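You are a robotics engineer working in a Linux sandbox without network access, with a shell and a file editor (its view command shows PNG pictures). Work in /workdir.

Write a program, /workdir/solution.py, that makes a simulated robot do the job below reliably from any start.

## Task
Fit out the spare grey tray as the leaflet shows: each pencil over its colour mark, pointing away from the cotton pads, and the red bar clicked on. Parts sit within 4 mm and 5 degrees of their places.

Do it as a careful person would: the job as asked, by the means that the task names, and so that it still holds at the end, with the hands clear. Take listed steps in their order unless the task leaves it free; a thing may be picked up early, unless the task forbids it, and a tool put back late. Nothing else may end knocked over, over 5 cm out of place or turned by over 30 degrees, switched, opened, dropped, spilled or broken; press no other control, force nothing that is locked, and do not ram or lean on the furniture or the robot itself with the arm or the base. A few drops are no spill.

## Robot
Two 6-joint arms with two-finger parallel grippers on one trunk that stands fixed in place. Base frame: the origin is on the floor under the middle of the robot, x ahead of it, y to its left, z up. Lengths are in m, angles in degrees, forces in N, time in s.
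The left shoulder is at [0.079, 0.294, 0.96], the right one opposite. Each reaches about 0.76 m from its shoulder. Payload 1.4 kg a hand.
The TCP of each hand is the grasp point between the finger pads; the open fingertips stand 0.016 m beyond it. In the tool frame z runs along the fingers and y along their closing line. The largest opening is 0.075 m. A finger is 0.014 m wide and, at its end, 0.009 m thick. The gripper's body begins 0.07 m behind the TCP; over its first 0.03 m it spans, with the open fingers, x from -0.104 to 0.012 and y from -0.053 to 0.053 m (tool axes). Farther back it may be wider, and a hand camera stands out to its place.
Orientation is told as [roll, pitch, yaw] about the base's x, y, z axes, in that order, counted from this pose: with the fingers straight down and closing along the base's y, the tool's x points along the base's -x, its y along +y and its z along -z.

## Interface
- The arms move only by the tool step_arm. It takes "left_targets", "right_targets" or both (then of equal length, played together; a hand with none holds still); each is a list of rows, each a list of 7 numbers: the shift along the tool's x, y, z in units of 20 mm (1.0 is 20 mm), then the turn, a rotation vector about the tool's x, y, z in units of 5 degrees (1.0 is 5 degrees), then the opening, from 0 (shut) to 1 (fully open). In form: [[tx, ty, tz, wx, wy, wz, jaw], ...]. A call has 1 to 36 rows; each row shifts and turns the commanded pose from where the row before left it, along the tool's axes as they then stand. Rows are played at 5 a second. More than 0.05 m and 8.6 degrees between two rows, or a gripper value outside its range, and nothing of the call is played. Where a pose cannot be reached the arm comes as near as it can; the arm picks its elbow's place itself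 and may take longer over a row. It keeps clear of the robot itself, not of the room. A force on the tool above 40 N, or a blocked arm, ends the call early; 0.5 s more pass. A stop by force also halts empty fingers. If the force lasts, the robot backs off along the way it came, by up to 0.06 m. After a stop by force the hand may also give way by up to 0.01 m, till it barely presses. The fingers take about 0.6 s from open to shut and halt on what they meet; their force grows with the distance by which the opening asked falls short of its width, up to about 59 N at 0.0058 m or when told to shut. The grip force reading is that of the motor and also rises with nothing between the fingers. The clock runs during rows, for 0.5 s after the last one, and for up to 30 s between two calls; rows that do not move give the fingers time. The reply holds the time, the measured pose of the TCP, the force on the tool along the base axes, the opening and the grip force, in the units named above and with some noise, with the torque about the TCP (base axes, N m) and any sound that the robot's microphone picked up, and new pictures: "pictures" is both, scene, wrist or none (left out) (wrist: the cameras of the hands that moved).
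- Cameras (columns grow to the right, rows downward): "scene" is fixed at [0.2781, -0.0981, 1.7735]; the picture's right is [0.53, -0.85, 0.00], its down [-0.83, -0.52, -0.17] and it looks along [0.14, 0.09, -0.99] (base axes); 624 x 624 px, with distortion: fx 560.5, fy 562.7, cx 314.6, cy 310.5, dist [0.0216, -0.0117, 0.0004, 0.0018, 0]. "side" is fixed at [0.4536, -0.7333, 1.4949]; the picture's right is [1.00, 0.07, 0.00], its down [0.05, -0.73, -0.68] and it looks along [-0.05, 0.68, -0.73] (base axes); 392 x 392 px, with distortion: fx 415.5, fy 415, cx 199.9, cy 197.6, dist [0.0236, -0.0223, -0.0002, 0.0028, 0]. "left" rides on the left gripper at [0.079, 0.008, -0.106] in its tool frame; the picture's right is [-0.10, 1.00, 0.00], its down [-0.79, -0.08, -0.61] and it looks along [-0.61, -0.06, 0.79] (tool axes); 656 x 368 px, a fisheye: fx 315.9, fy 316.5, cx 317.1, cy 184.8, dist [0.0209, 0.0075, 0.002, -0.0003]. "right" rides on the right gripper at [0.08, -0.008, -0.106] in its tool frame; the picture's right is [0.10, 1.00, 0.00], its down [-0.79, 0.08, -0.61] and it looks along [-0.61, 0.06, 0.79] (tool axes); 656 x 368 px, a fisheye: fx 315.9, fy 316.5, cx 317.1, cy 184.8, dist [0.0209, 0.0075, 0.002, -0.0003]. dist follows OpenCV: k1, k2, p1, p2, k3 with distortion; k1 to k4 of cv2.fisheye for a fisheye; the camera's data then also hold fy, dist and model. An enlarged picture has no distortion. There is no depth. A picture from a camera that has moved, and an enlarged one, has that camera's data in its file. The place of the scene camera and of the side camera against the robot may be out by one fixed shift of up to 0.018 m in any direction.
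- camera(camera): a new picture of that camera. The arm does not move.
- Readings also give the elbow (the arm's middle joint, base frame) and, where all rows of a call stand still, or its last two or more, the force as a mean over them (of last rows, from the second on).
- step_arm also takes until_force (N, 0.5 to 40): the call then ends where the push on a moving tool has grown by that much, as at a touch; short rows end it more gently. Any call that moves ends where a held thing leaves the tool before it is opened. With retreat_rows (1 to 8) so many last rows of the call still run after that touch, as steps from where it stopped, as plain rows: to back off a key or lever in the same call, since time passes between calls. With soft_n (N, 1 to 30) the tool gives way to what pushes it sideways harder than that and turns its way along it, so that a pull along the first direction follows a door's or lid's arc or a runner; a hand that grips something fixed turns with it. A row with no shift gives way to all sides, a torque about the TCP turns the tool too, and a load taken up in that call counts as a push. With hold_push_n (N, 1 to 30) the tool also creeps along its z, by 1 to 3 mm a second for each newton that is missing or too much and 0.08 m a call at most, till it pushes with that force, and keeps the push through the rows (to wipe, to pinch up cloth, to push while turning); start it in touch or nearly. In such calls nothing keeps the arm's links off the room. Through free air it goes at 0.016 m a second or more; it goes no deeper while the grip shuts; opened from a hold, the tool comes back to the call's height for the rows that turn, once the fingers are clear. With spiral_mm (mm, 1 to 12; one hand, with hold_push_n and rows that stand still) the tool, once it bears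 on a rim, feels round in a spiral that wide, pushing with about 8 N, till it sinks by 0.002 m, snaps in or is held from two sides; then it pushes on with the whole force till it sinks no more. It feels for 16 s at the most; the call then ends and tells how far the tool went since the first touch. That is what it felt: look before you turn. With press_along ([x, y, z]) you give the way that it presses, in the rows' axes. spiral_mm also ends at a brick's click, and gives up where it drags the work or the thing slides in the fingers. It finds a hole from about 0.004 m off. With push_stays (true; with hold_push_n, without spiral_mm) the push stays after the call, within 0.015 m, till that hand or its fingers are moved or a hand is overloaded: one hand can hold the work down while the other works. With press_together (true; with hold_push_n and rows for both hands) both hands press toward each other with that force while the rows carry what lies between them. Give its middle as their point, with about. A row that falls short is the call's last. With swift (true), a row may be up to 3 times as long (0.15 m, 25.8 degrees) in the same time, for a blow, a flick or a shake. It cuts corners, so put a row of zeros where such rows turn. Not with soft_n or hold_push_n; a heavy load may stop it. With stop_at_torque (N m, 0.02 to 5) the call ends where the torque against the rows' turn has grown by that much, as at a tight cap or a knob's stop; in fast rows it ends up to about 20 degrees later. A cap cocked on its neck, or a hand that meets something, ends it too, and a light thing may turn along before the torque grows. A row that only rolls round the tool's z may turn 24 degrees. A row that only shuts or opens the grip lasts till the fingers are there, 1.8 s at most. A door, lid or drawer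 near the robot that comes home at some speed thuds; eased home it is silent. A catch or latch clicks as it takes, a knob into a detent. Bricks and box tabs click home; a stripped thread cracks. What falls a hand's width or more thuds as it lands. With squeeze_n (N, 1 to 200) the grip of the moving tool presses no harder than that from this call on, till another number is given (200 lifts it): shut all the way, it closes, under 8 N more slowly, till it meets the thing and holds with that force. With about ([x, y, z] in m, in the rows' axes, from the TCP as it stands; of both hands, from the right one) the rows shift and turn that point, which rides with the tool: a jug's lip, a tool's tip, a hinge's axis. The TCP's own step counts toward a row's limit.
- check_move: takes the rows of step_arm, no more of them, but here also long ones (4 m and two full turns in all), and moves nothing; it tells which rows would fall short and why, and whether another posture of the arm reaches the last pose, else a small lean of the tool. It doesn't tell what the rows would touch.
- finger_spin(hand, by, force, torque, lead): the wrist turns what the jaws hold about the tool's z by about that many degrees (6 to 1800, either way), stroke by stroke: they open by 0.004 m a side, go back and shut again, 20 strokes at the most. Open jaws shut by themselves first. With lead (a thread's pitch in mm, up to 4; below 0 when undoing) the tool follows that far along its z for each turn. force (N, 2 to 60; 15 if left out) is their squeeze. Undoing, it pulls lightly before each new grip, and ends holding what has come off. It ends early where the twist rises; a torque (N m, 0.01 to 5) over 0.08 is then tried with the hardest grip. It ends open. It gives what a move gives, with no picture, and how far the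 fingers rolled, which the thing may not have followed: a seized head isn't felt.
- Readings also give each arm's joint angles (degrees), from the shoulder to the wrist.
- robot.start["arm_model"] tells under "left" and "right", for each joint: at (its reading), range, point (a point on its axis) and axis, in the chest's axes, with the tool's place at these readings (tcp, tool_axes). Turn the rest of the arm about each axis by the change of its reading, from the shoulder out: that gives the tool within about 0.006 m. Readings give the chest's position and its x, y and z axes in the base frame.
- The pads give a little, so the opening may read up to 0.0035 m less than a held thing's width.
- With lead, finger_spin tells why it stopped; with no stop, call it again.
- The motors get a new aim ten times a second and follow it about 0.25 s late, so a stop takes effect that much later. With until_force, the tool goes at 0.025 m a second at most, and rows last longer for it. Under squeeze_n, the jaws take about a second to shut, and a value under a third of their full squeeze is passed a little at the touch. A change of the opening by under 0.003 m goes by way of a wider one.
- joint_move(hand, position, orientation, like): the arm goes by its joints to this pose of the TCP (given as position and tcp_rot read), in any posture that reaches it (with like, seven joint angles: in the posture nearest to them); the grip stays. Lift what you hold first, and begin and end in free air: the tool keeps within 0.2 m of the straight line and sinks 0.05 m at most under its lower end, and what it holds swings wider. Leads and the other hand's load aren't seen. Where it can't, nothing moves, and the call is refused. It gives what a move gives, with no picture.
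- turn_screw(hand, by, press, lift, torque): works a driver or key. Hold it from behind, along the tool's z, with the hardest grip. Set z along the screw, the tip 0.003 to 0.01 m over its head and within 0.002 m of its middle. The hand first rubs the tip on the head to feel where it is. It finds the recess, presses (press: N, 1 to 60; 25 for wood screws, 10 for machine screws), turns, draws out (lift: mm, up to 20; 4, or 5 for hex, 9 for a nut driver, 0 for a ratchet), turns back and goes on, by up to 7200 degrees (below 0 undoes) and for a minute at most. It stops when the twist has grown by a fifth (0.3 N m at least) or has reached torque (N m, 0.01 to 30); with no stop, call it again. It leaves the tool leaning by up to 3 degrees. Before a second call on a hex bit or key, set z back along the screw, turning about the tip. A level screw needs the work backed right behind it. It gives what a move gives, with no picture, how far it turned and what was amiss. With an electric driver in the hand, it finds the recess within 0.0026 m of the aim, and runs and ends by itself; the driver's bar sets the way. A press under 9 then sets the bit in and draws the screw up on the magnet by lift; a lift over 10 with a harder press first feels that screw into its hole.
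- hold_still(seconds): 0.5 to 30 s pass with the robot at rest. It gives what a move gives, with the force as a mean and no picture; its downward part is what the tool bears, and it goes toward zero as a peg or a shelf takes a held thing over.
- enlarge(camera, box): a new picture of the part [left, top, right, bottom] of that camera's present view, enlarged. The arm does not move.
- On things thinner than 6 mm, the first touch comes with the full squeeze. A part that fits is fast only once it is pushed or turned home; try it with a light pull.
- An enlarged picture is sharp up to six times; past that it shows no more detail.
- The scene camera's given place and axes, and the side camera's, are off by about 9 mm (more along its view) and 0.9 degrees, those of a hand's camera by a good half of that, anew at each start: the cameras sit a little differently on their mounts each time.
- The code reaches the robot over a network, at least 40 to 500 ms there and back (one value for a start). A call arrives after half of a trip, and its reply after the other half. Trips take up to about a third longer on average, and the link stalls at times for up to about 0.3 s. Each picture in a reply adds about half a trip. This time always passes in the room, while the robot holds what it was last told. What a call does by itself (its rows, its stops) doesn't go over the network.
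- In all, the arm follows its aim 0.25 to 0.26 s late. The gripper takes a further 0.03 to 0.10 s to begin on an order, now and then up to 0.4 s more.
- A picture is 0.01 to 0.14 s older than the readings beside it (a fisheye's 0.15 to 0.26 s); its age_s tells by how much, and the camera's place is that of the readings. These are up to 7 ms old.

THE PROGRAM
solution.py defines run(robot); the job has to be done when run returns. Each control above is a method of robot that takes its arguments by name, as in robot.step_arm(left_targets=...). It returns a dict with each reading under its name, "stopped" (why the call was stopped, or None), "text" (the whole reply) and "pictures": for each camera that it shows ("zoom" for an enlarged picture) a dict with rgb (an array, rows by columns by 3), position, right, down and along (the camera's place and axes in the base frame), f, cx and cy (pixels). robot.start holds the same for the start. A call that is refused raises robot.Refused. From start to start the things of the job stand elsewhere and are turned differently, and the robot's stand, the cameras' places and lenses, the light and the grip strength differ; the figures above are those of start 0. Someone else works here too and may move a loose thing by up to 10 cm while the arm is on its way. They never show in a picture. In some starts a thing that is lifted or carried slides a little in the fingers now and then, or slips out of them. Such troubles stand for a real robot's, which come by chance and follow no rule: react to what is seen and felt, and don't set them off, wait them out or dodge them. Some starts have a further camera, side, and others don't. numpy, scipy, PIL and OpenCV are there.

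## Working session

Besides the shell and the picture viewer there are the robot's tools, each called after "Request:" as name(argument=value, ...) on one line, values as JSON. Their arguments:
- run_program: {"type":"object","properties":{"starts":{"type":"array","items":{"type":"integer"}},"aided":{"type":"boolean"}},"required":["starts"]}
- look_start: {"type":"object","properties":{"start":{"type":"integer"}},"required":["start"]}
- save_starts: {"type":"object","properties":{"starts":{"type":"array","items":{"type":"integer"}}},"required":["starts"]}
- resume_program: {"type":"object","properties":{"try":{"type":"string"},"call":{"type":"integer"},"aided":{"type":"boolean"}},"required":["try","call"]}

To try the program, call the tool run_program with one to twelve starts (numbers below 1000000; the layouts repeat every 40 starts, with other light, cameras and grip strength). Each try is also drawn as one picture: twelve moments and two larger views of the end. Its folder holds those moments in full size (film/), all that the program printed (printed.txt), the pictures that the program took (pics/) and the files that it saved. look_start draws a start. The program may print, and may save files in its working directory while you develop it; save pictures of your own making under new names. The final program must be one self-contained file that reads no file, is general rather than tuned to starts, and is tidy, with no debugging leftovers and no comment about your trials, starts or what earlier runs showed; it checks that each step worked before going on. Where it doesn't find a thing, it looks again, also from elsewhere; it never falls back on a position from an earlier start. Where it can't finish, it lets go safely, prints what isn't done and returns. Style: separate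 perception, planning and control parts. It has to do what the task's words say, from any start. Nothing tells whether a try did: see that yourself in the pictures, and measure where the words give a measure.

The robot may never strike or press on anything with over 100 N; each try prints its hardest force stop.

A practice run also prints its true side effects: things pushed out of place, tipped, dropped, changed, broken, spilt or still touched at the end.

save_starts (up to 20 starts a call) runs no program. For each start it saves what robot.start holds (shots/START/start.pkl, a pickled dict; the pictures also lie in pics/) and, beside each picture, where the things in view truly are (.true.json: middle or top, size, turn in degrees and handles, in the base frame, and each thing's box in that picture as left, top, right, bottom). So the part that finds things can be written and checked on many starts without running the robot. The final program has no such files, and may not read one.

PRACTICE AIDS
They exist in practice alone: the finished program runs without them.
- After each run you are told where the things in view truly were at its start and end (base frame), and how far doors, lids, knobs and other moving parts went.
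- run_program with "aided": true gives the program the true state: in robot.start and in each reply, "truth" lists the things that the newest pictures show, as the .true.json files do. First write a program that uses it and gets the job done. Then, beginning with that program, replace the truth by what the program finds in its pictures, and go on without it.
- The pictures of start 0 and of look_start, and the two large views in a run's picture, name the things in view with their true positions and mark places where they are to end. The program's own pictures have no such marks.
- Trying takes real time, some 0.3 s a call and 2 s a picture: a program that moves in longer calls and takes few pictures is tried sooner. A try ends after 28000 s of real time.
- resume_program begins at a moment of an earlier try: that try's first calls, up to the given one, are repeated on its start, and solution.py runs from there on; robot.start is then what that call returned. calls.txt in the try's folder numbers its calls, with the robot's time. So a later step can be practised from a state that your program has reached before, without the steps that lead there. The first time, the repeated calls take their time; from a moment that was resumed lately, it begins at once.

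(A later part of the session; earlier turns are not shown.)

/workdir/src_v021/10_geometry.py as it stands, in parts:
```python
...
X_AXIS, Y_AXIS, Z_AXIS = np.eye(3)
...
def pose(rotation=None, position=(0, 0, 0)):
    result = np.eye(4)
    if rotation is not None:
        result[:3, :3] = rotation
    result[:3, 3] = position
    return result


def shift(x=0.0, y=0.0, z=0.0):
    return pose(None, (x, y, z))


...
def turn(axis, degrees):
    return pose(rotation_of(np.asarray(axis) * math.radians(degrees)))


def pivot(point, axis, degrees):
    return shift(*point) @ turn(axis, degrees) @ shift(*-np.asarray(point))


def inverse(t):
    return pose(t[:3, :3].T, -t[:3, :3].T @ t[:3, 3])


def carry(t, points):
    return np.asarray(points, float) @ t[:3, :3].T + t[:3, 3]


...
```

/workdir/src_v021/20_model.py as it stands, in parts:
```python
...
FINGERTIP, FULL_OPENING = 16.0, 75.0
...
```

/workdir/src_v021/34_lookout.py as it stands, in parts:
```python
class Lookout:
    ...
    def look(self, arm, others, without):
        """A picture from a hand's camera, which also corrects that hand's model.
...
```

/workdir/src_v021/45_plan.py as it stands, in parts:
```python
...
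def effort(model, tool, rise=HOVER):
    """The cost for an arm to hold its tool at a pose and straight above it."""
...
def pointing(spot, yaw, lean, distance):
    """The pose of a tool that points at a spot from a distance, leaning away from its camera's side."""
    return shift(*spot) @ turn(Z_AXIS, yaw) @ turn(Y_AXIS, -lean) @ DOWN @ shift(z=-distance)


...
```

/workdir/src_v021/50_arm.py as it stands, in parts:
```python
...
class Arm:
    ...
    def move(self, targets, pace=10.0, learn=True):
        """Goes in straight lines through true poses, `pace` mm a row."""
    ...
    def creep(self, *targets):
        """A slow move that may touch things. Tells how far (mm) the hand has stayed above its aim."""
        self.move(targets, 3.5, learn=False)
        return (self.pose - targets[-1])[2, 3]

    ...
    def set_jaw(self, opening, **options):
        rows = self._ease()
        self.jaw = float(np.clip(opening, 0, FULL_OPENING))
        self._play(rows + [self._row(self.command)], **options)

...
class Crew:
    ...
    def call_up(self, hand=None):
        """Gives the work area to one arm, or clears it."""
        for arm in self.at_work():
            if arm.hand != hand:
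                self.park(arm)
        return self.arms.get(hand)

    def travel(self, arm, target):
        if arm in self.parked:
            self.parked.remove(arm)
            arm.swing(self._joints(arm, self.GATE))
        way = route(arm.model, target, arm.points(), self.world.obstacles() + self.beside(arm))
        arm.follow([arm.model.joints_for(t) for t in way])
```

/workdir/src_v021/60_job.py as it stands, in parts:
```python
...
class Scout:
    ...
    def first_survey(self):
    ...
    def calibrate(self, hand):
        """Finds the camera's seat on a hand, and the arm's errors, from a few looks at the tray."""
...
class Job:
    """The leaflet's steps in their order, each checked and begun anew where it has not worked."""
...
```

```bash
cd /workdir && cat src/34_lookout.py src/33_find.py
```

```text
class Lookout:
    """Takes pictures, and keeps the world and the hands' models true to what they show."""

    TILES = ((80, -270), (80, 0), (80, 270), (260, -200), (260, 200))
    USUAL_BOARD = shift(330, 0, BOARD_HEIGHT)

    def __init__(self, robot, world):
        self.robot, self.world = robot, world
        self.cameras = [name for name in ("scene", "side") if name in robot.start["pictures"]]
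        self.board = None

    def survey(self, camera):
        """The work area as a fixed camera shows it; None if the board cannot be made out."""
        whole = View(self.robot.camera(camera=camera)["pictures"][camera])
        known = self.board is not None
        whole.pose = inverse(self.board if known else self.USUAL_BOARD) @ whole.given
        solids, spread = self.world.board + self.world.tray, np.diag([20, 20, 20, 1.2, 1.2, 1.2]) ** 2
        blinds = placed(chest_solids(), whole.pose @ inverse(whole.given))
        guesses = match_board(whole, solids, range(-6, 7, 3) if known else range(-30, 31, 3), 100 if known else 400, blinds)
        fix = max((CameraFix([whole], solids, guess, spread, reach=10) for guess in guesses), key=lambda f: f.count)
        if fix.share < 0.35:
            return None
        whole.pose = fix.pose
        tiles = [self._zoom(camera, whole, spot) for spot in self.TILES]
        whole.pose = CameraFix(tiles, solids, fix.pose, spread / 9, reach=8).pose
        board = whole.given @ inverse(whole.pose)
        self.board = self.board if known else board
        return Survey(tiles + [whole], self.world, placed(chest_solids(), inverse(board)))

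    def _zoom(self, camera, whole, spot):
        half = whole.size[0] * 0.185
        middle = np.clip(whole.project(np.array([*spot, 0.0])), half, whole.size - half)
        corners = [int(v) for v in np.r_[middle - half, middle + half]]
        return View(self.robot.enlarge(camera=camera, box=corners)["pictures"]["zoom"])

    def locate(self, survey, parts):
        """Looks for parts in a survey. Each takes the pose found; those not found lose theirs."""
        for part in parts:
            part.pose = None
        for part in reversed(parts):
            sighting = survey.in_store(part)
            part.seated = sighting is not None
            sighting = sighting or survey.find(part)
            part.pose = sighting and part.upright(sighting.pose)

    def look(self, arm, others, without):
        """A picture from a hand's camera, which also corrects that hand's model.

        `others` are further solids that may hide things; `without` is a part not to rely on.
        """
        view, model, world = arm.picture(), arm.model, self.world
        marks = world.board + world.tray + world.shapes(lambda part: part.seated and part is not without)
        loose = world.shapes(lambda part: not part.seated or part is without)
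        guess, doubt = view.pose, model.doubt()
        riders = placed(hand_mask(arm.opening) + arm.load, inverse(model.mount)) + placed(loose + others, inverse(guess))
        reach = 5 + 3 * math.sqrt(4 * np.trace(doubt[:3, :3]) + 30 * np.trace(doubt[3:, 3:]))
        fix = CameraFix([view], marks, guess, doubt, riders, min(reach, 30))
        if fix.share < 0.72 and (reach > 30 or fix.missed > 60):
            view.pose = guess
            guesses = match_board(view, marks, range(-12, 13, 3), 110, placed(riders, guess))[:2]
            guesses += [shift(x, y) @ guess for x, y in ((0, 30), (0, -30), (20, 0), (-20, 0))]
            fixes = [CameraFix([view], marks, other, model.doubt(loose=True), riders, 25) for other in guesses]
            better = [f for f in fixes if f.share > max(fix.share + 0.12, 0.68) and f.count > 120]
            if better:
                fix = max(better, key=lambda f: f.share)
                model.loosen()
        view.fixed = fix.share > (0.68 if reach > 30 else 0.56) and fix.count > 25
        view.at_odds = not view.fixed and fix.missed > 100
        if view.fixed:
            model.correct(fix.pose, fix.information)
        view.pose, view.hand = model.camera(), placed(hand_mask(arm.opening), model.tool())
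        return view

    def track(self, view, part):
        """Finds a part anew in a hand's view, near where it was or else anywhere. Tells whether it is found."""
        world, sighting = self.world, None
        if part.pose is not None:
            guesses = [(part.pose, lying_spread(part.pose, 3, *((0.4, 0.4) if part.seated else (0.9, 1.3)), 2))]
            if not part.seated:
                guesses += [world.lying(part, levelled(part.pose) @ shift(slide)) for slide in (0, -7, 7)]
            sighting = sight(view, part, guesses, world.solids(part) + view.hand)
        if sighting is None or not sighting.likely:
            sighting = Survey([view], world, view.hand).find(part)
            part.seated = part.seated and sighting is None
        if sighting is not None:
            part.pose = part.upright(sighting.pose)
        return sighting is not None

    def in_hand(self, view, arm):
        """The tool's pose on the part that a hand holds, as its view shows it; None if the part is not there."""
        pads = shift(z=FINGERTIP - 4)
        spread = np.diag([1.5, 0.4, 1.2, 1.0, 1.2, 0.8]) ** 2
        holds = [shift(slide) @ arm.grasp.hold @ pads for slide in (0, -5, 5)]
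        guesses = [(arm.pose @ pads @ inverse(hold), adjoint(hold) @ spread @ adjoint(hold).T) for hold in holds]
        sighting = sight(view, arm.part, guesses, self.world.solids() + view.hand, ranging=False)
        if sighting.likely:
            return inverse(sighting.pose) @ arm.pose
        return None if sighting.ruled_out else arm.grasp.hold

    def offered(self, view, giver, where):
        """The pose of a part that the other hand holds near `where`; None if it is not there."""
        fingers = placed(hand_mask(giver.opening), where @ giver.grasp.hold)
        spread = np.diag([3.0, 3.0, 3.0, 1.5, 1.5, 1.5]) ** 2
        guesses = [(where @ shift(0, y), spread) for y in (0, 6, -6)]
        sighting = sight(view, giver.part, guesses, self.world.solids() + view.hand + fingers, ranging=False)
        if sighting.likely:
            return sighting.pose
        return None if sighting.ruled_out else where

    def in_place(self, view, part):
        """The sighting of a part that should sit in its place, but may have caught on something."""
        guesses = [(part.goal, lying_spread(part.goal, 2, 0.6, 1.0, 2))]
        if part.kind in ("wall", "block"):
            guesses += [self.world.lying(part, part.goal @ shift(x, y)) for x, y in ((-6, 0), (6, 0), (0, -4), (0, 4))]
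        return sight(view, part, guesses, self.world.solids(part) + view.hand)
def chroma(tones):
    """The hue and saturation of log colours as a point in a plane; grey lies at its origin."""
    r, g, b = np.moveaxis(np.exp(tones - TONES["table"]), -1, 0)
    return np.stack([(r - g) * 2.1, (r + g - 2 * b) * 1.2], -1) / (r + g + b)[..., None]


def likeness(tones, expected, shading=0.0):
    """How well log colours match (0 to 1) a colour that may be up to `shading` darker."""
    wanted = chroma(expected)
    error, vivid = chroma(tones) - wanted, np.linalg.norm(wanted, axis=-1)
    radial = (error * unit(wanted)).sum(-1)
    aside = (error ** 2).sum(-1) - radial ** 2
    light = np.log(np.exp(tones).sum(-1) / np.exp(expected).sum(-1))
    light = light - np.clip(light, -shading, 0)
    return np.exp(-0.5 * (aside / (0.05 + 0.08 * vivid) ** 2 + (radial / (0.06 + 0.25 * vivid)) ** 2
                          + (light / (0.14 + 0.3 * vivid)) ** 2))


def render(solids, eye, rays):
    """What rays meet: its expected log colour, its range, and whether its colour is known."""
    index, ranges, normals = cast(solids, eye, rays)
    names = np.array([s.material for s in solids] + [UNKNOWN])[index]
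    known = names != UNKNOWN
    expected = np.zeros((len(names), 3))
    if known.any():
        expected[known] = tone_of(names[known], normals[known])
    return expected, ranges, known


def paint_end(view, part, t, scenery, tint, side):
    """Where a pencil's paint ends, near the blunt end (`side` -1) or the point (1) of a pose.

    Gives how far along the pencil that is from where it is expected, the variance of this, and
    how much more what follows looks like bare wood than like the scenery; None if it does not show.
    """
    step, eye = 0.5, view.pose[:3, 3]
    outward = np.arange(-30, 32, step)
    local_eye = carry(inverse(t), eye)
    facing = unit(local_eye * [0, 1, 1])
    line = ((PAINT[1] if side > 0 else PAINT[0] - 0.8) + side * outward)[:, None] * X_AXIS + PENCIL_RADIUS * facing
    points = carry(t, line + np.array([0, -1.3, 1.3])[:, None, None] * np.cross(X_AXIS, facing))
    pixels = view.project(points)
    tones = view.sample(pixels).mean(0) - tint
    behind, ranges, known = render(scenery, eye, unit(points[0] - eye))
    shown = view.shows(pixels[0]) & (ranges > np.linalg.norm(points[0] - eye, axis=1) - 1)
    hues, nominal = chroma(tones), chroma(TONES[part.material])
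    painted = shown & (outward < 0) & (np.linalg.norm(hues - nominal, axis=1) < 0.5 * np.linalg.norm(nominal))
    if painted.sum() < 8:
        return None
    foreign = np.linalg.norm(hues - np.median(hues[painted], 0), axis=1) / np.linalg.norm(nominal)
    foreign = ndimage.uniform_filter1d(np.minimum(foreign, 0.7) * shown, 7)
    rise = np.roll(foreign, -4) - np.roll(ndimage.maximum_filter1d(foreign, 51, origin=25), 4)
    rise[~ndimage.binary_erosion(shown, iterations=7)] = 0
    k = rise.argmax()
    if rise[k] < 0.2:
        return None
    bare = np.flatnonzero(shown & (np.abs(outward - outward[k] - 4.5) < 3))
    wood = likeness(tones[bare], TONES["cedar"], 0.4) - np.where(known, likeness(tones, behind, 0.25), 0.4)[bare]
    slant = (local_eye - line[k]) @ X_AXIS / ((local_eye - line[k]) @ facing)
    pixel = step / np.linalg.norm(pixels[0, k + 1] - pixels[0, k])
    return side * outward[k], 0.2 + pixel ** 2 + 2 * slant ** 2, wood.mean()


def along_paint(view, part, t, scenery, tint):
    """The motion along a pencil, and end for end, that brings a pose to where its paint shows; None if unseen."""
    ends = {side: paint_end(view, part, t, scenery, tint, side) for side in (-1, 1)}
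    rows = [(side, *end) for side, end in ends.items() if end]
    if not rows:
        return None
    sides, slides, variances, wood = np.transpose(rows)
    slide = np.average(slides, weights=1 / variances) if np.ptp(slides) < 8 else slides[variances.argmin()]
    return shift(slide + sum(PAINT)) @ turn(Z_AXIS, 180) if sides @ wood < -0.45 else shift(slide)


class Evidence:
    """Weighs the colours that a view shows around a spot for and against a body lying there."""

    def __init__(self, view, scenery, solids, body_pose):
        self.eye = view.pose[:3, 3]
        corners = np.vstack([s.corners for s in solids])
        half = np.abs(corners).max(0)
        half[1:] = half[1:].max()
        grid = np.array(list(itertools.product(np.linspace(-1, 1, 9), (-1, 1), (-1, 1))))
        outline = view.project(carry(body_pose, grid * (half + [25, 12, 12])))
        region = np.zeros(view.size[::-1], np.uint8)
        cv2.fillConvexPoly(region, cv2.convexHull(np.int32(outline.clip(-3000, 3000))), 1)
        stride = int(math.sqrt(region.sum() / 5000)) + 1
        pixels = np.argwhere(region[::stride, ::stride])[:, ::-1] * float(stride)
        pixels = pixels[view.shows(pixels)]
        self.rays = view.rays(pixels)
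        self.tones = view.tone[np.int32(pixels[:, 1]), np.int32(pixels[:, 0])]
        expected, self.ranges, known = render(scenery, self.eye, self.rays)
        ground = known & ~np.isfinite(cast(placed(solids, body_pose), self.eye, self.rays)[1])
        self.tint = np.median((self.tones - expected)[ground], 0) if ground.sum() > 20 else np.zeros(3)
        self.tones = self.tones - self.tint
        self.without = np.where(known, likeness(self.tones, expected, 0.25), 0.4)

    def gain(self, solids, body_pose):
        """How much better the colours are explained with the body: in all, and per pixel of it."""
        expected, ranges, known = render(placed(solids, body_pose), self.eye, self.rays)
        shown = known & (ranges < self.ranges + 1)
        gains = (likeness(self.tones, expected + 0.1, 0.3) - self.without)[shown]
        return gains.sum(), gains.sum() / (len(gains) + 5)


class Sighting:
    """A part's pose fitted in a view, with how well the picture bears it out.

    With `ranging` off, the picture is not trusted for the part's distance from the camera.
    A sighting is `clear`, `likely`, `ruled_out`, or none of these where the picture shows too little.
    """

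    def __init__(self, view, part, guess, covariance, scenery, evidence, ranging):
        values, vectors = np.linalg.eigh(covariance)
        spread = vectors * np.sqrt(values.clip(1e-6))
        eye = carry(inverse(guess), view.pose[:3, 3])
        away = np.zeros(6)
        if not ranging:
            seen = Outline(view, part.solids, guess, scenery).points
            away[:3] = 4 * unit(unit(seen - eye).sum(0))
        reach = min(22.0, 3 + 6 * view.focal[0] / np.linalg.norm(eye))
        fit = Fit([view], part.solids, guess, np.column_stack([spread, away]), scenery, reach)
        self.pose, self.share, self.covariance = guess @ nudge(spread @ fit.state[:6]), fit.share, covariance
        self.gain, self.mean_gain = evidence.gain(part.solids, fit.pose)
        self.merit = max(self.gain, 0.1) * self.share ** 2 * (1 + 0.15 * guess[2, 2])
        self.clear = fit.count > 25 and self.share > 0.75
        self.likely = fit.count > (2 if self.mean_gain > 0.4 else 12) and self.share > (0.45 if self.mean_gain > 0.12 else 0.62)
        self.ruled_out = not self.likely and (self.mean_gain < -0.15 or fit.missed > 6 and self.share < 0.4)


def sight(view, part, guesses, scenery, loyal=True, ranging=True):
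    """The best sighting of a part out of some guesses, each a pose and its covariance.

    When `loyal`, a likely sighting from the first guess gives way only to a clearly better one.
    """
    evidence = Evidence(view, scenery, part.solids, guesses[0][0])
    first, *others = (Sighting(view, part, *guess, scenery, evidence, ranging) for guess in guesses)
    if loyal and first.likely:
        others = [s for s in others if s.gain > 1.1 * max(first.gain, 10) and s.merit > 1.15 * first.merit]
    best = max([first] + others, key=lambda s: s.merit)
    if part.kind == "pencil":
        motion = along_paint(view, part, best.pose, scenery, evidence.tint)
        best.clear = False
        if motion is not None:
            pinned = np.diag([0.05, 1, 1, 1, 1, 1]) @ adjoint(pose(motion[:3, :3]))
            best = Sighting(view, part, best.pose @ motion, pinned @ best.covariance @ pinned.T, scenery, evidence, ranging)
    return best


class Survey:
    """The work area as some views from one place show it, searched for parts by their colours."""

    CELL, HEIGHT = 1.5, 6.0

    def __init__(self, views, world, blinds=()):
        self.views, self.world, self.blinds = views, world, list(blinds)
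        self.xs, self.ys = np.arange(*WORK_X, self.CELL), np.arange(*WORK_Y, self.CELL)
        self.tones = np.zeros((len(self.ys), len(self.xs), 3), np.float32)
        self.shown = np.zeros(self.tones.shape[:2], bool)
        for view in sorted(views, key=lambda v: v.focal[0]):
            tones, shown = overhead(view, np.eye(4), self.xs, self.ys, self.HEIGHT, silhouette(view, self.blinds))
            self.tones[shown] = tones[shown]
            self.shown |= shown
        solids = world.solids()
        index = self._paint(solids)
        names = np.array([s.material for s in solids] + [UNKNOWN])[index]
        error = self.tones - np.array([TONES.get(s.material, TONES["wall"]) for s in solids])[index]
        ground = self.shown & np.isin(names, GROUNDS)
        if ground.any():
            cast_off = np.median(error[ground], 0)
            light = (error - cast_off).mean(2)
            ground &= np.abs(error - cast_off - light[..., None]).max(2) < 0.08
            field = np.zeros_like(light)
            for limit in (0.5, 0.2):
                weight = np.float32(ground & (np.abs(light - field) < limit))
                field = cv2.blur(weight * light, (75, 75)) / (cv2.blur(weight, (75, 75)) + 0.02)
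            self.tones -= np.float32(cast_off + field[..., None])

    def _paint(self, solids):
        """Which solid covers each cell, as seen from the camera (-1: none)."""
        eye = self.views[0].pose[:3, 3]
        index = np.full(self.shown.shape, -1, np.int32)
        for i in np.argsort([s.corners[:, 2].max() for s in solids]):
            offsets = solids[i].corners - eye
            flat = eye[:2] + offsets[:, :2] * (self.HEIGHT - eye[2]) / np.minimum(offsets[:, 2:], -5)
            cells = np.int32((flat - [self.xs[0], self.ys[0]]) / self.CELL * 4).clip(-30000, 30000)
            cv2.fillConvexPoly(index, cv2.convexHull(cells), int(i), shift=2)
        return index

    def lines(self, part, count):
        """Level poses along which the part's colour shows, likeliest first."""
        solids = self.world.solids(part)
        index = self._paint(solids)
        expected = np.array([TONES.get(s.material, TONES["wall"]) for s in solids] + [np.zeros(3)])[index]
        plain = np.array([s.material in GROUNDS for s in solids] + [False])[index]
        behind = np.where(plain, likeness(self.tones, expected, 0.1), likeness(self.tones, expected, 0.6))
        pale = part.material in ("pads", "divider")
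        own = likeness(self.tones, TONES[part.material] + 0.05, 0.1 if pale else 0.55)
        colour = np.float32(self.shown * own ** 2 / (own + behind + 0.02))
        length, narrow, wide = 2 * part.half[0], 2 * part.half[1:].min(), 2 * part.half[1:].max()
        inner = (length * 0.95, wide * 0.9 if pale or part.kind == "block" else narrow)
        sizes = [tuple(int(v / self.CELL / 2) * 2 + 1 for v in size)
                 for size in (inner, (length + 12, wide + 14), (length + 24, wide + 26))]
        hollow = np.prod(sizes[1]) / np.prod(sizes[2])
        side = int(np.hypot(*colour.shape))
        peaks = []
        for yaw in np.arange(0, 180, 2.0 if length > 100 else 5.0):
            warp = cv2.getRotationMatrix2D((colour.shape[1] / 2, colour.shape[0] / 2), yaw, 1)
            warp[:, 2] += (side - np.array(colour.shape[::-1])) / 2
            turned = cv2.warpAffine(colour, warp, (side, side))
            body, near, far = (cv2.blur(turned, size) for size in sizes)
            score = body - (far - hollow * near) / (1 - hollow)
            for _ in range(2):
                _, best, _, spot = cv2.minMaxLoc(score)
                cv2.circle(score, spot, int(20 / self.CELL), -1, -1)
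                cell = cv2.invertAffineTransform(warp) @ [*spot, 1]
                peaks.append((best, cell * self.CELL + [self.xs[0], self.ys[0]], yaw))
        chosen = []
        for score, spot, yaw in sorted(peaks, key=lambda p: -p[0]):
            offsets = [np.abs((spot - c[:2, 3]) @ c[:2, :2]) for c in chosen]
            if score > 0.15 and all(x > length / 2 or y > wide / 2 + 8 for x, y in offsets):
                chosen.append(shift(*spot, self.HEIGHT) @ turn(Z_AXIS, yaw))
        return chosen[:count]

    def best_view(self, t):
        def merit(view):
            pixel = view.project(t[:3, 3])
            return min(np.r_[pixel, view.size - pixel].min(), 110) * math.sqrt(view.focal[0])
        return max(self.views, key=merit)

    def examine(self, part, guesses):
        """The best fit of a part out of some level poses that it may lie in."""
        return sight(self.best_view(guesses[0]), part, [self.world.lying(part, level) for level in guesses],
                     self.world.solids(part) + self.blinds, loyal=False)

    def along(self, part, line):
        """Level poses in which a part would show its colour along a line."""
        eye = self.views[0].pose[:3, 3]
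        guesses = []
        for lie in part.lies():
            level = line @ lie
            height = self.world.resting(part, level)[2, 3]
            level[:3, 3] = eye + (line[:3, 3] - eye) * (height - eye[2]) / (self.HEIGHT - eye[2])
            guesses.append(level @ shift(9.0 if part.kind == "pencil" else 0.0))
        return guesses

    def in_store(self, part):
        """The part's pose if it lies in the rack or stands in its holder."""
        if part.kind == "pencil":
            rows = np.abs(self.ys - RACK_Y) < 70
            own = likeness(self.tones[rows], TONES[part.material] + 0.05, 0.55) * self.shown[rows]
            eye = self.views[0].pose[:3, 3]
            seen_at = eye[0] + (RACK_X - eye[0]) * (self.HEIGHT - eye[2]) / (RACK_Z - eye[2])
            x = RACK_X[np.interp(seen_at, self.xs, ndimage.uniform_filter1d(own.mean(0), 3)).argmax()]
            sighting = self.examine(part, [shift(x, RACK_Y) @ turn(Z_AXIS, a) for a in (-90, 90)])
            return sighting if sighting.share > 0.7 and sighting.mean_gain > 0.25 else None
        if part.material == "divider":
            sighting = self.examine(part, [shift(*DIVIDER_STAND)])
            return sighting if sighting.likely else None
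        return None

    def find(self, part):
        """The part's likeliest pose; None if nothing looks enough like it."""
        sightings = []
        for line in self.lines(part, 3):
            sighting = self.examine(part, self.along(part, line))
            if sighting.share > 0.45 and sighting.mean_gain > 0.17:
                sightings.append(sighting)
                if sighting.share > 0.75 and sighting.mean_gain > 0.25:
                    break
        return max(sightings, key=lambda s: s.share * s.mean_gain, default=None)
```

```bash
cd /workdir && cat dev/dbg.py; echo ------; cat dev/xp.py; echo -----; cat dev/sum.sh; cat dev/build.py
```

```text
import pickle,time,traceback
np.set_printoptions(precision=1,suppress=True,linewidth=170)
T0=time.time(); REC=[]; SIGHTS=[]; STATE={'n':0,'t':0,'truth':None,'origin':None,'sight':None,'tag':''}
def pr(*a): print('[%d %.0f]'%(STATE['n'],STATE['t']),*a,file=open('out.txt','a'))
def f1(v): return '('+' '.join('%.1f'%x for x in v)+')'
class Spy:
    def __init__(s,r):
        s.r=r; s.start=r.start; s.Refused=r.Refused; REC.append(('start',{},s.strip(r.start)))
        for t in s.things(r.start):
            if t['name']=='tray divider': STATE['origin']=np.array(t['centre'])*1000-[175,120,13]
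    @staticmethod
    def things(x):
        t=x.get('truth') or []
        return t.get('things',[]) if isinstance(t,dict) else t
    @staticmethod
    def strip(x):
        x=dict(x); x['pictures']={k:{a:b for a,b in v.items() if a!='rgb'} for k,v in x.get('pictures',{}).items()}; return x
    def __getattr__(s,n):
        def f(**k):
            x=getattr(s.r,n)(**k); STATE['n']+=1; STATE['t']=x.get('time_s',STATE['t']); REC.append((n,k,s.strip(x)))
            if x.get('pictures'): STATE['truth']=s.things(x)
            if x.get('stopped'): pr('STOPPED',x['stopped'])
            extra=[q for q in x if not q.startswith(('left_','right_','chest')) and q not in('stopped','text','time_s','pictures','truth','taken') and 'times;' not in q and 'joints allow' not in q]
            if extra: pr('EXTRA',[(q,x[q]) for q in extra])
            if 'hold_push_n' in k: pr('TEXT',x['text'].replace('\n',' | ')[:900])
            return x
        return f
NAMES={'red':'carmine','orange':'tangerine','yellow':'lemon','green':'leaf','turquoise':'turquoise','blue':'cobalt','purple':'plum','pink':'blush','divider':'divider','rest':'rest','pads':'cotton','green eraser':'green block','pink eraser':'pink block','bar':'clip bar'}
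def true_off(part,P):
    if STATE['origin'] is None: return ''
    c=[(np.array(t['centre'])*1000-STATE['origin']-P[:3,3],t) for t in STATE['truth'] or [] if NAMES[part.material] in t['name'] and 'centre' in t]
    if not c: return ''
    e,t=min(c,key=lambda q:np.linalg.norm(q[0]))
    return 'TRUE-est '+f1(e)+' tilt %d h%d'%(t['tilt'],round(1000*(t['foot_top_z'][1]-t['foot_top_z'][0])))
def overlay(view,fits,name):
    im=np.clip((view.rgb/255.)**.75*255,0,255).astype(np.uint8); im=cv2.resize(im,None,fx=1.5,fy=1.5,interpolation=cv2.INTER_CUBIC)
    for f,P,c in fits:
        k=0
        for o in getattr(f,'outlines',[]):
            m=f.matched[k:k+len(o.points)];k+=len(o.points)
            for p,ok in zip(view.project(carry(P,o.points)),m):
                q=((p+.5)*1.5-.5)*16; cv2.circle(im,(int(q[0]),int(q[1])),16,c if ok else (255,0,255),-1,cv2.LINE_AA,4)
    cv2.putText(im,name,(5,18),0,.6,(255,255,255),1); cv2.imwrite('o%03d.jpg'%STATE['n'],im[...,::-1],[1,85])
def wrapm(cls,name,after=None,before=None):
    f=getattr(cls,name); static=isinstance(cls.__dict__[name],staticmethod)
    def g(*a,**k):
        b=before(*a,**k) if before else None
        r=f(*a,**k)
        if after: after(r,b,*a,**k)
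        return r
    setattr(cls,name,staticmethod(g) if static else g)
def err(a,b): return np.r_[(a-b)[:3,3],np.degrees(vector_of(a@inverse(b)))]
def gdesc(g):
    h=g.hold; tip=carry(h,(0,0,16)); return '%s tip%s z%s w%.1f'%(g.hand[0],f1(tip),f1(h[:3,2]*10),g.width)
_sight=sight
def sight(view,part,guesses,*a,**k):
    s=_sight(view,part,guesses,*a,**k); STATE.setdefault('sights',[]).append((s,guesses[0][0])); return s
_Fit=Fit
class Fit(_Fit):
    def __init__(s,*a,**k): _Fit.__init__(s,*a,**k); STATE['fit']=s
_Sighting=Sighting
class Sighting(_Sighting):
    def __init__(s,*a,**k): _Sighting.__init__(s,*a,**k); s.fit=STATE['fit']; s.count=s.fit.count
_Fix=CameraFix
class CameraFix(_Fix):
    def __init__(s,*a,**k): _Fix.__init__(s,*a,**k); s.fit=STATE['fit']; STATE.setdefault('fixes',[]).append(s)
def snap(L,v,tag,part,**more):
    w=L.world
    SIGHTS.append(dict(tag=tag,n=v.n,pose=v.pose,tool=v.tool,opening=v.opening,hand=v.side,part=w.parts.index(part),parts=[(p.pose,p.seated,p.fitted) for p in w.parts],**more)); STATE['sights']=[]
def b_look(L,arm,*a): STATE['fixes']=[]; return arm.pose
def a_look(v,b,L,arm,*a,**k):
    fix=v.fix=max(STATE['fixes'],key=lambda f:f.share); v.n=STATE['n']; v.tool=arm.pose; v.opening=arm.opening; v.side=arm.hand
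    pr(' look',arm.hand[0],'%.2f'%fix.share,fix.count,('' if v.fixed else 'UNFIXED')+(' MULTI' if len(STATE['fixes'])>1 else ''),f1((arm.pose-b)[:3,3]),'open %.1f'%arm.opening)
    overlay(v,[(fix.fit,np.eye(4),(0,255,255))],'look')
def a_sight(tag,getpart):
    def f(r,b,L,v,*a,**k):
        part=getpart(*a); ok=r is not None and r is not False and getattr(r,'likely',True)
        if not STATE['sights']: return pr(' ',tag,part.name,'nothing FAILED')
        s,g=STATE['sights'][-1] if ok else STATE['sights'][0]
        pr(' ',tag,part.name,'sh %.2f n %d g %.2f'%(s.share,s.count,s.mean_gain),'d',f1(step_of(inverse(g)@s.pose)),('' if s.likely else 'UNSURE') if ok else 'FAILED','WIDE' if len(STATE['sights'])>1 else '',true_off(part,s.pose))
        overlay(v,[(v.fix.fit,np.eye(4),(0,255,255)),(s.fit,s.fit.pose,(0,255,0))],tag+' '+part.name)
    return f
wrapm(Lookout,'look',a_look,b_look)
wrapm(Lookout,'track',a_sight('track',lambda p:p),lambda L,v,p:snap(L,v,'track',p))
wrapm(Lookout,'in_hand',a_sight('in_hand',lambda A:A.part),lambda L,v,A:snap(L,v,'in_hand',A.part,hold=A.grasp.hold))
wrapm(Lookout,'offered',a_sight('offered',lambda A,w:A.part),lambda L,v,A,w:snap(L,v,'offered',A.part,hold=A.grasp.hold,where=w,gopen=A.opening))
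wrapm(Lookout,'in_place',a_sight('in_place',lambda p:p),lambda L,v,p:snap(L,v,'in_place',p))
wrapm(Lookout,'locate',lambda r,b,L,s,parts:[pr('  located',p.name,None if p.pose is None else f1(step_of(p.pose)),p.seated) for p in parts if not p.seated or len(parts)<5])
wrapm(Lookout,'survey',lambda r,b,L,c:pr('survey',c,r is not None and f1(step_of(L.board))))
wrapm(Planner,'plan',lambda r,b,*a:pr('  plan',*(('%.1f'%r.cost,gdesc(r.grasp),'open %.0f'%r.opening,'roll %.0f'%step_of(inverse(a[0].part.pose)@r.tool@inverse(r.grasp.hold))[3]) if r else [None])))
wrapm(Arm,'creep',lambda r,b,A,*t:pr('   creep',f1(err(A.pose,t[-1])),'F',f1(A.reply[A.hand+'_wrist_force'])))
wrapm(Arm,'press',lambda r,b,A,f:pr('   press',f,f1(err(A.pose,b)),f1(step_of(A.part_pose)),repr(A.heard)),lambda A,f:A.pose)
wrapm(Arm,'set_jaw',lambda r,b,A,o,**k:o<75 and pr('   jaw %.1f -> %.1f'%(o,A.opening),A.reply[A.hand+'_grip_force']))
wrapm(Fitter,'fit',None,lambda J,p:pr('=====',p.name,'r%.0f'%(time.time()-T0)))
wrapm(Fitter,'lower',None,lambda A,t:pr('  lower',f1(step_of(inverse(A.part.goal)@t))))
wrapm(Fitter,'hand_over',None,lambda J,A,m:pr('  HANDOVER',f1(step_of(m.place)),gdesc(m.grasp)))
wrapm(Fitter,'slide_home',None,lambda J,p:pr('  SLIDE %.1f'%p.slide(p.pose)))
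wrapm(Fitter,'free_hands',None,lambda J:pr('  free_hands'))
wrapm(Scout,'review',None,lambda J:pr('===== review'))
wrapm(Scout,'calibrate',lambda r,b,J,h:pr('mount',f1(step_of(inverse(J.crew.models[h].lens)@J.crew.models[h].mount)),'off',f1(J.crew.models[h].state[2])))
_print=print
_run=run
def run(robot):
    globals()['print']=lambda *a,**k:_print(*a,**k) if k else pr('PRINT',*a)
    try: _run(Spy(robot))
    except Exception: pr('CRASH',traceback.format_exc())
    pr('END r%.0f'%(time.time()-T0)); pickle.dump(REC,open('rec.pkl','wb')); pickle.dump(SIGHTS,open('sights.pkl','wb'))
------
def run(robot):
    job=Job(robot); job.scout.first_survey(); job.scout.calibrate('right'); arm=job.crew.arms['right']
    rim=np.array([68.65,-60,30.2])
    def probe(T,low,tag):
        job.crew.travel(arm,shift(z=12)@T); job.scout.look(arm)
        arm.move([T]); z=T[2,3]
        while z>low:
            z-=5; A=T.copy(); A[2,3]=z
            if arm.creep(A)>4: break
        else: tag+=' FREE'
        p=carry(inverse(arm.pose),np.r_[rim[0],arm.pose[1,3],rim[2]-1.3])
        print(tag,np.round(p,1),np.round(arm.reply['right_wrist_force'],1))
        arm.move([T],5,False)
    arm.set_jaw(23)
    for lean in (40,):
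        for d in (8,14,20,26,32,38,44,50,56,62,68,76,84,92):
            for yaw in (0,180):
                T=pointing((rim[0]-d,-60,40),yaw,lean,FINGERTIP)
                if T[0,2]<0: break
            probe(T,T[2,3]-32,'lean %d d %d'%(lean,d))
    for d in (25,32,39,46,53):
        for yaw in (90,):
            for roll in (45,-45):
                T=pivot((rim[0]-d,-60,50),Y_AXIS,roll)@pointing((rim[0]-d,-60,50),yaw,0,FINGERTIP)
                if T[0,2]<0: break
        if effort(arm.model,T)<np.inf: probe(T,T[2,3]-34,'roll d %d'%d)
-----
#!/bin/bash
# sum.sh run : short report per start
for d in runs/$1_start*; do echo "## $d $(grep -c . $d/out.txt) $(tail -1 $d/out.txt)"; grep -E "PRINT|CRASH|STOPPED|HANDOVER|SLIDE|ERR|EXTRA|Error" $d/out.txt | cut -c1-${2:-130} | head -${3:-14}; done
import glob,sys
parts=[open(f).read().rstrip('\n') for f in sorted(glob.glob('/workdir/src/*.py'))]
parts+=[open('/workdir/dev/'+n+'.py').read().rstrip('\n') for n in sys.argv[1:]]
s='\n\n\n'.join(parts)+'\n'
compile(s,'solution.py','exec')
open('/workdir/solution.py','w').write(s); print(len(s.splitlines()),'lines')
```

```bash
cd /workdir && cat src/40_kinematics.py
```

```text
# ======================================================================
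# Planning: arm kinematics, and the error between readings and the true hand
# ======================================================================

JOINTS = [0, 1, 3, 4, 5, 6]
DOWN = pose(np.diag([-1.0, 1, -1]))


def tool_reading(reply, hand):
    rotation = Rotation.from_euler("xyz", reply[hand + "_tcp_rot"], degrees=True).as_matrix()
    return pose(rotation, np.array(reply[hand + "_position"]) * 1000) @ DOWN


class Kinematics:
    """An arm in the base frame: a turning shoulder, three pitch joints, a swing and a roll."""

    ZERO = np.array([0.0, 0, 90, 0, 90, 0])

    def __init__(self, start, hand):
        model = start["arm_model"][hand]
        chest = shift(*np.array(start["chest position"]) * 1000)
        self.low, self.high = np.array(model["range"])[JOINTS].T
        self.points = carry(chest, np.array(model["point"])[JOINTS] * 1000)
        self.axes = unit(np.array(model["axis"])[JOINTS])
        self.tool = chest @ pose(np.array(model["tool_axes"]).T, np.array(model["tcp"]) * 1000)
        self.points, axes, tool = self.chain(2 * self.ZERO - np.array(model["at"])[JOINTS])
        self.points[:, 1] = self.points[0, 1]
        self.axes, self.tool = np.round(axes), pose(np.round(tool[:3, :3]), tool[:3, 3])
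        self.tool[1, 3] = self.points[0, 1]
        self.wrist = np.array([self.points[4, 0], self.points[0, 1], self.points[5, 2]])
        self.points[3, 2] = self.wrist[2]

    def chain(self, joints):
        """The joints' points and axes and the tool's pose."""
        t, points, axes = np.eye(4), [], []
        for point, axis, angle in zip(self.points, self.axes, np.radians(joints - self.ZERO)):
            points.append(carry(t, point))
            axes.append(t[:3, :3] @ axis)
            rotation = rotation_of(axis * angle)
            t = t @ pose(rotation, point - rotation @ point)
        return np.array(points), np.array(axes), t @ self.tool

    def forward(self, joints):
        return self.chain(joints)[2]

    def solve(self, target):
        """The joint angles for a pose, elbow up; the elbow is straight if the pose is too far."""
        wrist = carry(target @ inverse(self.tool), self.wrist) - self.points[0]
        azimuth = heading(wrist)
        rotation = turn(Z_AXIS, -azimuth)[:3, :3] @ target[:3, :3] @ self.tool[:3, :3].T
        swing = math.asin(np.clip(rotation[1, 0], -1, 1))
        pitch = math.atan2(-rotation[2, 0], rotation[0, 0])
        roll = math.atan2(-rotation[1, 2], rotation[1, 1])
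        shoulder, upper, fore = np.diff(self.points[:4], axis=0)
        link = self.wrist[0] - self.points[3, 0]
        out = math.hypot(*wrist[:2]) - shoulder[0] - link * math.cos(pitch)
        up = wrist[2] - shoulder[2] + link * math.sin(pitch)
        a, b = np.linalg.norm(upper), np.linalg.norm(fore)
        cosine = np.clip((out * out + up * up - a * a - b * b) / (2 * a * b), -1, 1)
        bend = math.acos(cosine)
        lean = math.atan2(out, up) - math.atan2(b * math.sin(bend), a + b * cosine)
        second = lean - math.atan2(upper[0], upper[2])
        third = lean + bend - math.atan2(fore[0], fore[2]) - second
        angles = np.degrees([0, second, third, pitch - second - third,
                             swing * self.axes[4, 2], roll * self.axes[5, 0]])
        angles[0] = azimuth * self.axes[0, 2]
        return self.ZERO + wrap(angles)

    def slack(self, joints):
        """Degrees to the nearest joint limit or to the stretched elbow; negative if beyond."""
        return min((joints - self.low).min(), (self.high - joints).min(), (joints[2] - 26) / 2)

    def within_limits(self, joints):
        return np.clip(joints, np.maximum(self.low + 0.5, [-180, -180, 24, -180, -180, -180]), self.high - 0.5)

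    def jacobian(self, joints):
        """Small tool motions (tool frame) per degree of each joint."""
        points, axes, tool = self.chain(joints)
        return np.vstack([tool[:3, :3].T @ np.cross(axes, tool[:3, 3] - points).T * math.radians(1),
                          tool[:3, :3].T @ axes.T])

    def loads(self, joints):
        """The torques (N m) of the arm's own weight on its joints."""
        points, axes, tool = self.chain(joints)
        centres = np.array([(points[1] + points[2]) / 2, (points[2] + points[3]) / 2, points[4],
                            carry(tool, (-40, 0, -110))])
        weights = 0.0098 * np.array([1.3, 1.0, 0.5, 0.9]) * (np.arange(6)[:, None] < [2, 3, 4, 6])
        levers = weights @ centres - weights.sum(1)[:, None] * points
        return levers[:, 0] * axes[:, 1] - levers[:, 1] * axes[:, 0]


class HandModel:
    """Where a hand truly is in the board's frame: a Kalman filter over the arm's errors.

    The rows of the state are the error of the arm's stand and of the camera's seat, and for each
    joint its offset, its give under load, its backlash, and a rest that fades as the arm moves.
    `lens` is the camera's given pose on the tool, `mount` its pose as found from the fingers.
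    """

    SPREAD = np.array([[25, 25, 15, 1.2, 1.2, 1.5], [5, 5, 5, 0.8, 0.8, 0.8], [1.5] * 6,
                       [0.1, 0.2, 0.3, 0.6, 1.0, 1.0], [0.4] * 6, [0.15] * 6])
    BACKLASH = np.array([0.17, 0.10, 0.07, 0.07, 0.08, 0.06])
    SLIP = np.diag(np.r_[25, 25, 3, 0.2, 0.2, 3, np.zeros(30)]) ** 2
    NOISE = np.diag([0.15, 0.15, 0.15, 0.04, 0.04, 0.04]) ** 2

    def __init__(self, kinematics, lens, joints):
        self.kinematics, self.lens, self.mount = kinematics, lens, lens
        self.joints, self.play = joints, np.zeros(6)
        self.foot = shift(*kinematics.points[0])
        self.begin(np.eye(4))

    def begin(self, board):
        """Starts afresh from the board's pose in the base frame."""
        self.stand = inverse(board) @ self.foot
        self.covariance = np.diag(self.SPREAD.ravel() ** 2)
        self._set(np.zeros((6, 6)))

    def _set(self, state):
        self.state = state
        self.base = self.stand @ nudge(state[0]) @ inverse(self.foot)
        self.seat = self.lens @ nudge(state[1])

    def _bend(self, joints):
        offset, give, _, rest = self.state[2:]
        return offset + give * self.kinematics.loads(joints) + rest

    def camera(self):
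        bent = self.joints + self._bend(self.joints) + (1 + self.state[4]) * self.play
        return self.base @ self.kinematics.forward(bent) @ self.seat

    def tool(self):
        return self.camera() @ inverse(self.mount)

    def tool_at(self, joints):
        return self.base @ self.kinematics.forward(joints + self._bend(joints)) @ self.seat @ inverse(self.mount)

    def in_base(self, tool):
        """A true pose of the tool as the bent arm holds it in the base frame."""
        return inverse(self.base) @ tool @ self.mount @ inverse(self.seat)

    def joints_for(self, tool):
        """The joint readings at which the tool truly has a pose, backlash aside."""
        bent = self.kinematics.solve(self.in_base(tool))
        return bent - self._bend(bent - self._bend(bent))

    def pass_through(self, path):
        """Takes note of the joint readings that the arm went through."""
        travel = 0.0
        for joints in path:
            self.play = np.clip(self.play - (joints - self.joints), -self.BACKLASH, self.BACKLASH)
            travel += np.linalg.norm(joints - self.joints)
            self.joints = joints
        fade = np.ones((6, 6))
        fade[5] = math.exp(-travel / 60 - 0.01)
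        self.covariance *= np.outer(fade, fade)
        self.covariance += np.diag(((1 - fade ** 2) * self.SPREAD ** 2).ravel())
        self._set(self.state * fade)

    def _slopes(self):
        per_joint = adjoint(inverse(self.lens)) @ self.kinematics.jacobian(self.joints)
        return np.hstack([adjoint(inverse(self.camera()) @ self.stand), np.eye(6), per_joint,
                          per_joint * self.kinematics.loads(self.joints), per_joint * self.play, per_joint])

    def doubt(self, loose=False):
        """The covariance of the camera's pose, in its own frame; when `loose`, the board may have moved."""
        slopes = self._slopes()
        return slopes @ (self.covariance + loose * self.SLIP) @ slopes.T + self.NOISE

    def loosen(self):
        """Takes note that the board is not where it was believed to be."""
        self.covariance = self.covariance + self.SLIP

    def correct(self, camera, information):
        """Takes in the camera's pose as a picture gave it, and the information that the picture added."""
        for _ in range(2):
            before = self.doubt()
            gain = self.covariance @ np.linalg.solve(before, self._slopes()).T
            self._set(self.state + (gain @ step_of(inverse(self.camera()) @ camera)).reshape(6, 6))
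        after = np.linalg.inv(np.linalg.inv(before) + information)
        covariance = self.covariance - gain @ (before - after) @ gain.T
        self.covariance = (covariance + covariance.T) / 2


class Lag:
    """How far the joints' readings stay behind their commands: a Kalman filter.

    The state is an offset of each joint, an offset of the tool (outward and up), the friction of
    each joint, and the share of the shoulder's load that adds to its friction.
    """

    START = np.r_[np.zeros(8), 0.25, 0.14, 0.45, 0.35, 0.42, 0.4, 0.072]
    SPREAD = np.r_[[0.15] * 6, 1.2, 1.2, [0.06] * 6, 0.015]
    DRIFT = np.r_[[0.02] * 6, 0.12, 0.2, [0.007] * 6, 0.0]
    JITTER = np.array([0.08, 0.1, 0.15, 0.15, 0.1, 0.1])

    def __init__(self, kinematics):
        self.kinematics = kinematics
        self.state, self.covariance = self.START.copy(), np.diag(self.SPREAD ** 2)

    def _slopes(self, joints, way):
        shifts = self.kinematics.forward(joints)[:3, :3].T @ turn(Z_AXIS, joints[0])[:3, [0, 2]]
        shifts = np.linalg.lstsq(self.kinematics.jacobian(joints), np.pad(shifts, ((0, 3), (0, 0))), rcond=0.003)[0]
        return np.column_stack([np.eye(6), shifts, np.diag(way), way * np.abs(self.kinematics.loads(joints)) * np.eye(6)[1]])

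    def expected(self, joints, way):
        """The lag of joints that last moved in these ways (1, -1, or 0 for none)."""
        return self._slopes(joints, way) @ self.state

    def learn(self, joints, way, lag, travel):
        """Takes in the lag that was left after some degrees of travel, for the joints that moved."""
        self.covariance += np.diag(self.DRIFT ** 2) * (0.25 + min(travel, 60) / 30)
        slopes = self._slopes(joints, way)[way != 0]
        error = lag[way != 0] - slopes @ self.state
        noise = np.diag(self.JITTER[way != 0] ** 2) + 0.4 * np.outer(slopes[:, 6], slopes[:, 6])
        weight = np.linalg.inv(slopes @ self.covariance @ slopes.T + noise)
        gain = self.covariance @ slopes.T @ weight / max(1.0, error @ weight @ error / 8)
        self.state = self.state + gain @ error
        self.covariance = self.covariance - gain @ slopes @ self.covariance
```

```bash
cd /workdir && cat > dev/xp.py <<'E'
def run(robot):
    job=Job(robot); job.scout.first_survey()
    for h in ('right','left'): job.scout.calibrate(h)
    RIMS={0:np.array([68.65,-60,30.2]),180:np.array([-68.65,-60,30.2]),-90:np.array([0,-152.6,30.2])}
    def probe(make,ds,tag,opening):
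        opts=[]
        for h,arm in job.crew.arms.items():
            for a,rim in RIMS.items():
                n=turn(Z_AXIS,a)[:3,0]
                Ts=[make(rim-d*n+[0,0,6],a) for d in ds]
                e=max(max(effort(arm.model,T,14.0),effort(arm.model,shift(z=-30)@T,0.0)) for T in Ts)
                opts.append((e,h,a,Ts,rim,n))
        e,h,a,Ts,rim,n=min(opts,key=lambda o:o[0]); print(tag,h,a,e)
        if e==np.inf: return
        arm=job.crew.call_up(h); first=True
        for d,T in zip(ds,Ts):
            if first: job.crew.travel(arm,shift(z=12)@T); arm.set_jaw(opening); first=False
            else: arm.move([shift(z=12)@T])
            job.scout.look(arm)
            arm.move([T]); z=0; free=''
            while z>-29:
                z-=3
                if arm.creep(shift(z=z)@T)>3.5: break
            else: free='FREE'
            along=np.cross(Z_AXIS,n); P=rim+along*(along@(arm.pose[:3,3]-rim))
            print('  d',d,'z',z,free,np.round(carry(inverse(arm.pose),P-[0,0,1.3]),1),np.round(arm.reply[h+'_wrist_force'],1))
            arm.move([shift(z=12)@T],5,False)
    probe(lambda p,a:pointing(p,a,-30,FINGERTIP),(12,20,28,36,44,52,60,68,76,84,92),'back -30',23)
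    probe(lambda p,a:pointing(p,a,0,FINGERTIP),(10,15,20,25),'back 0',23)
    for s in (90,-90):
        probe(lambda p,a:pivot(p,turn(Z_AXIS,a)[:3,1],38)@pointing(p,a+s,0,FINGERTIP),(10,14,18,22,26,32),'roll %d'%s,4)
E
python dev/build.py xp
```

```text
2416 lines
```

Request:
run_program(starts=[9], aided=true)

```text
start 9: the program ran to its end; ended at 373 s after 261 calls; force stops 0; side effects: none; picture: runs/028_start9/film.png
truly, at the start (base frame, m): tray divider middle [0.531, 0.125, 0.761], turned -90.0 degrees; pencil rest middle [0.648, 0.185, 0.749], turned 15.0 degrees; pencil rest middle [0.55, 0.075, 0.757], turned 91.0 degrees; carmine studio pencil middle [0.422, 0.28, 0.767], turned -90.0 degrees; tangerine studio pencil middle [0.536, 0.28, 0.767], turned 90.0 degrees; lemon studio pencil middle [0.308, 0.28, 0.767], turned -90.0 degrees; leaf studio pencil middle [0.498, 0.28, 0.767], turned -90.0 degrees; turquoise studio pencil middle [0.384, 0.28, 0.767], turned 90.0 degrees; cobalt studio pencil middle [0.574, 0.28, 0.767], turned -90.0 degrees; plum studio pencil middle [0.346, 0.28, 0.767], turned -90.0 degrees; blush studio pencil middle [0.46, 0.28, 0.767], turned -90.0 degrees; banded cotton pad bundle middle [0.372, -0.209, 0.76], turned 168.0 degrees; pink block eraser middle [0.513, -0.159, 0.755], turned 90.0 degrees; green block eraser middle [0.266, -0.244, 0.754], turned -128.0 degrees; clip bar middle [0.497, -0.258, 0.758], turned -10.0 degrees; spare grey tray middle [0.356, 0.005, 0.763], turned -90.0 degrees
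truly, at the end (base frame, m): tray divider middle [0.531, 0.125, 0.761], turned -90.0 degrees; pencil rest middle [0.648, 0.185, 0.749], turned 15.0 degrees; pencil rest middle [0.55, 0.075, 0.757], turned 91.0 degrees; carmine studio pencil middle [0.422, 0.28, 0.767], turned -90.0 degrees; tangerine studio pencil middle [0.536, 0.28, 0.767], turned 90.0 degrees; lemon studio pencil middle [0.308, 0.28, 0.767], turned -90.0 degrees; leaf studio pencil middle [0.498, 0.28, 0.767], turned -90.0 degrees; turquoise studio pencil middle [0.384, 0.28, 0.767], turned 90.0 degrees; cobalt studio pencil middle [0.574, 0.28, 0.767], turned -90.0 degrees; plum studio pencil middle [0.346, 0.28, 0.767], turned -90.0 degrees; blush studio pencil middle [0.46, 0.28, 0.767], turned -90.0 degrees; banded cotton pad bundle middle [0.373, -0.209, 0.76], turned 168.0 degrees; pink block eraser middle [0.513, -0.159, 0.755], turned 90.0 degrees; green block eraser middle [0.265, -0.244, 0.754], turned -128.0 degrees; clip bar middle [0.497, -0.258, 0.758], turned -10.0 degrees; spare grey tray middle [0.357, 0.005, 0.763], turned -90.0 degrees
back -30 right -90 0.6811609911782671
  d 12 z -18  [-7.5  0.   4.6] [-2.3 -1.4  6.1]
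  d 20 z -15  [-17.2   0.1   3.3] [-1.6 -2.2  5.6]
  d 28 z -9  [-26.1   0.1   3.7] [-3.1 -2.5  7. ]
  d 36 z -15  [-31.4  -0.1  -6.5] [-0.6  0.5  0.8]
  d 44 z -21  [-34.4  -0.1 -14. ] [-2.8 -2.4  8.7]
  d 52 z -18  [-42.8  -0.1 -14.3] [-2.7 -2.6  8.9]
  d 60 z -21  [-49.5  -0.2 -24. ] [-0.3 -0.7  2.5]
  d 68 z -27  [-51.9   0.  -30. ] [-3.6 -2.5  9.2]
  d 76 z -27  [-58.8   0.  -34.2] [-1.7 -1.9  7.5]
  d 84 z -21  [-68.4  -0.  -33.9] [-2.2 -1.1  5.6]
  d 92 z -18  [-77.2   0.1 -34.2] [-2.6 -1.2  9.4]
back 0 right 0 0.0
  d 10 z -24  [-10.6   0.    3.5] [0.5 0.5 5.3]
  d 15 z -24  [-14.3   0.    3.2] [ 0.2 -0.8  3.8]
  d 20 z -24  [-22.1   0.    3.4] [ 0.8 -0.5  5.6]
  d 25 z -24  [-27.4  -0.    3.8] [-0.4 -0.6  5.8]
roll 90 right -90 0.0
  d 10 z -9  [ -0.1 -11.5  10.7] [-2.4  0.8  3.7]
  d 14 z -12  [ -0.1 -12.4   5.5] [0.1 0.  3.2]
  d 18 z -18  [ -0.  -12.3  -1.6] [-0.4  0.5  2.7]
  d 22 z -21  [  0.  -12.7  -6.5] [-0.2  1.4  3.1]
  d 26 z -24  [  0.  -13.7 -10.2] [-0.2 -0.5  2.8]
  d 32 z -21  [ -0.  -20.  -11.8] [-1.  -1.3  3.4]
roll -90 left 0 inf
```

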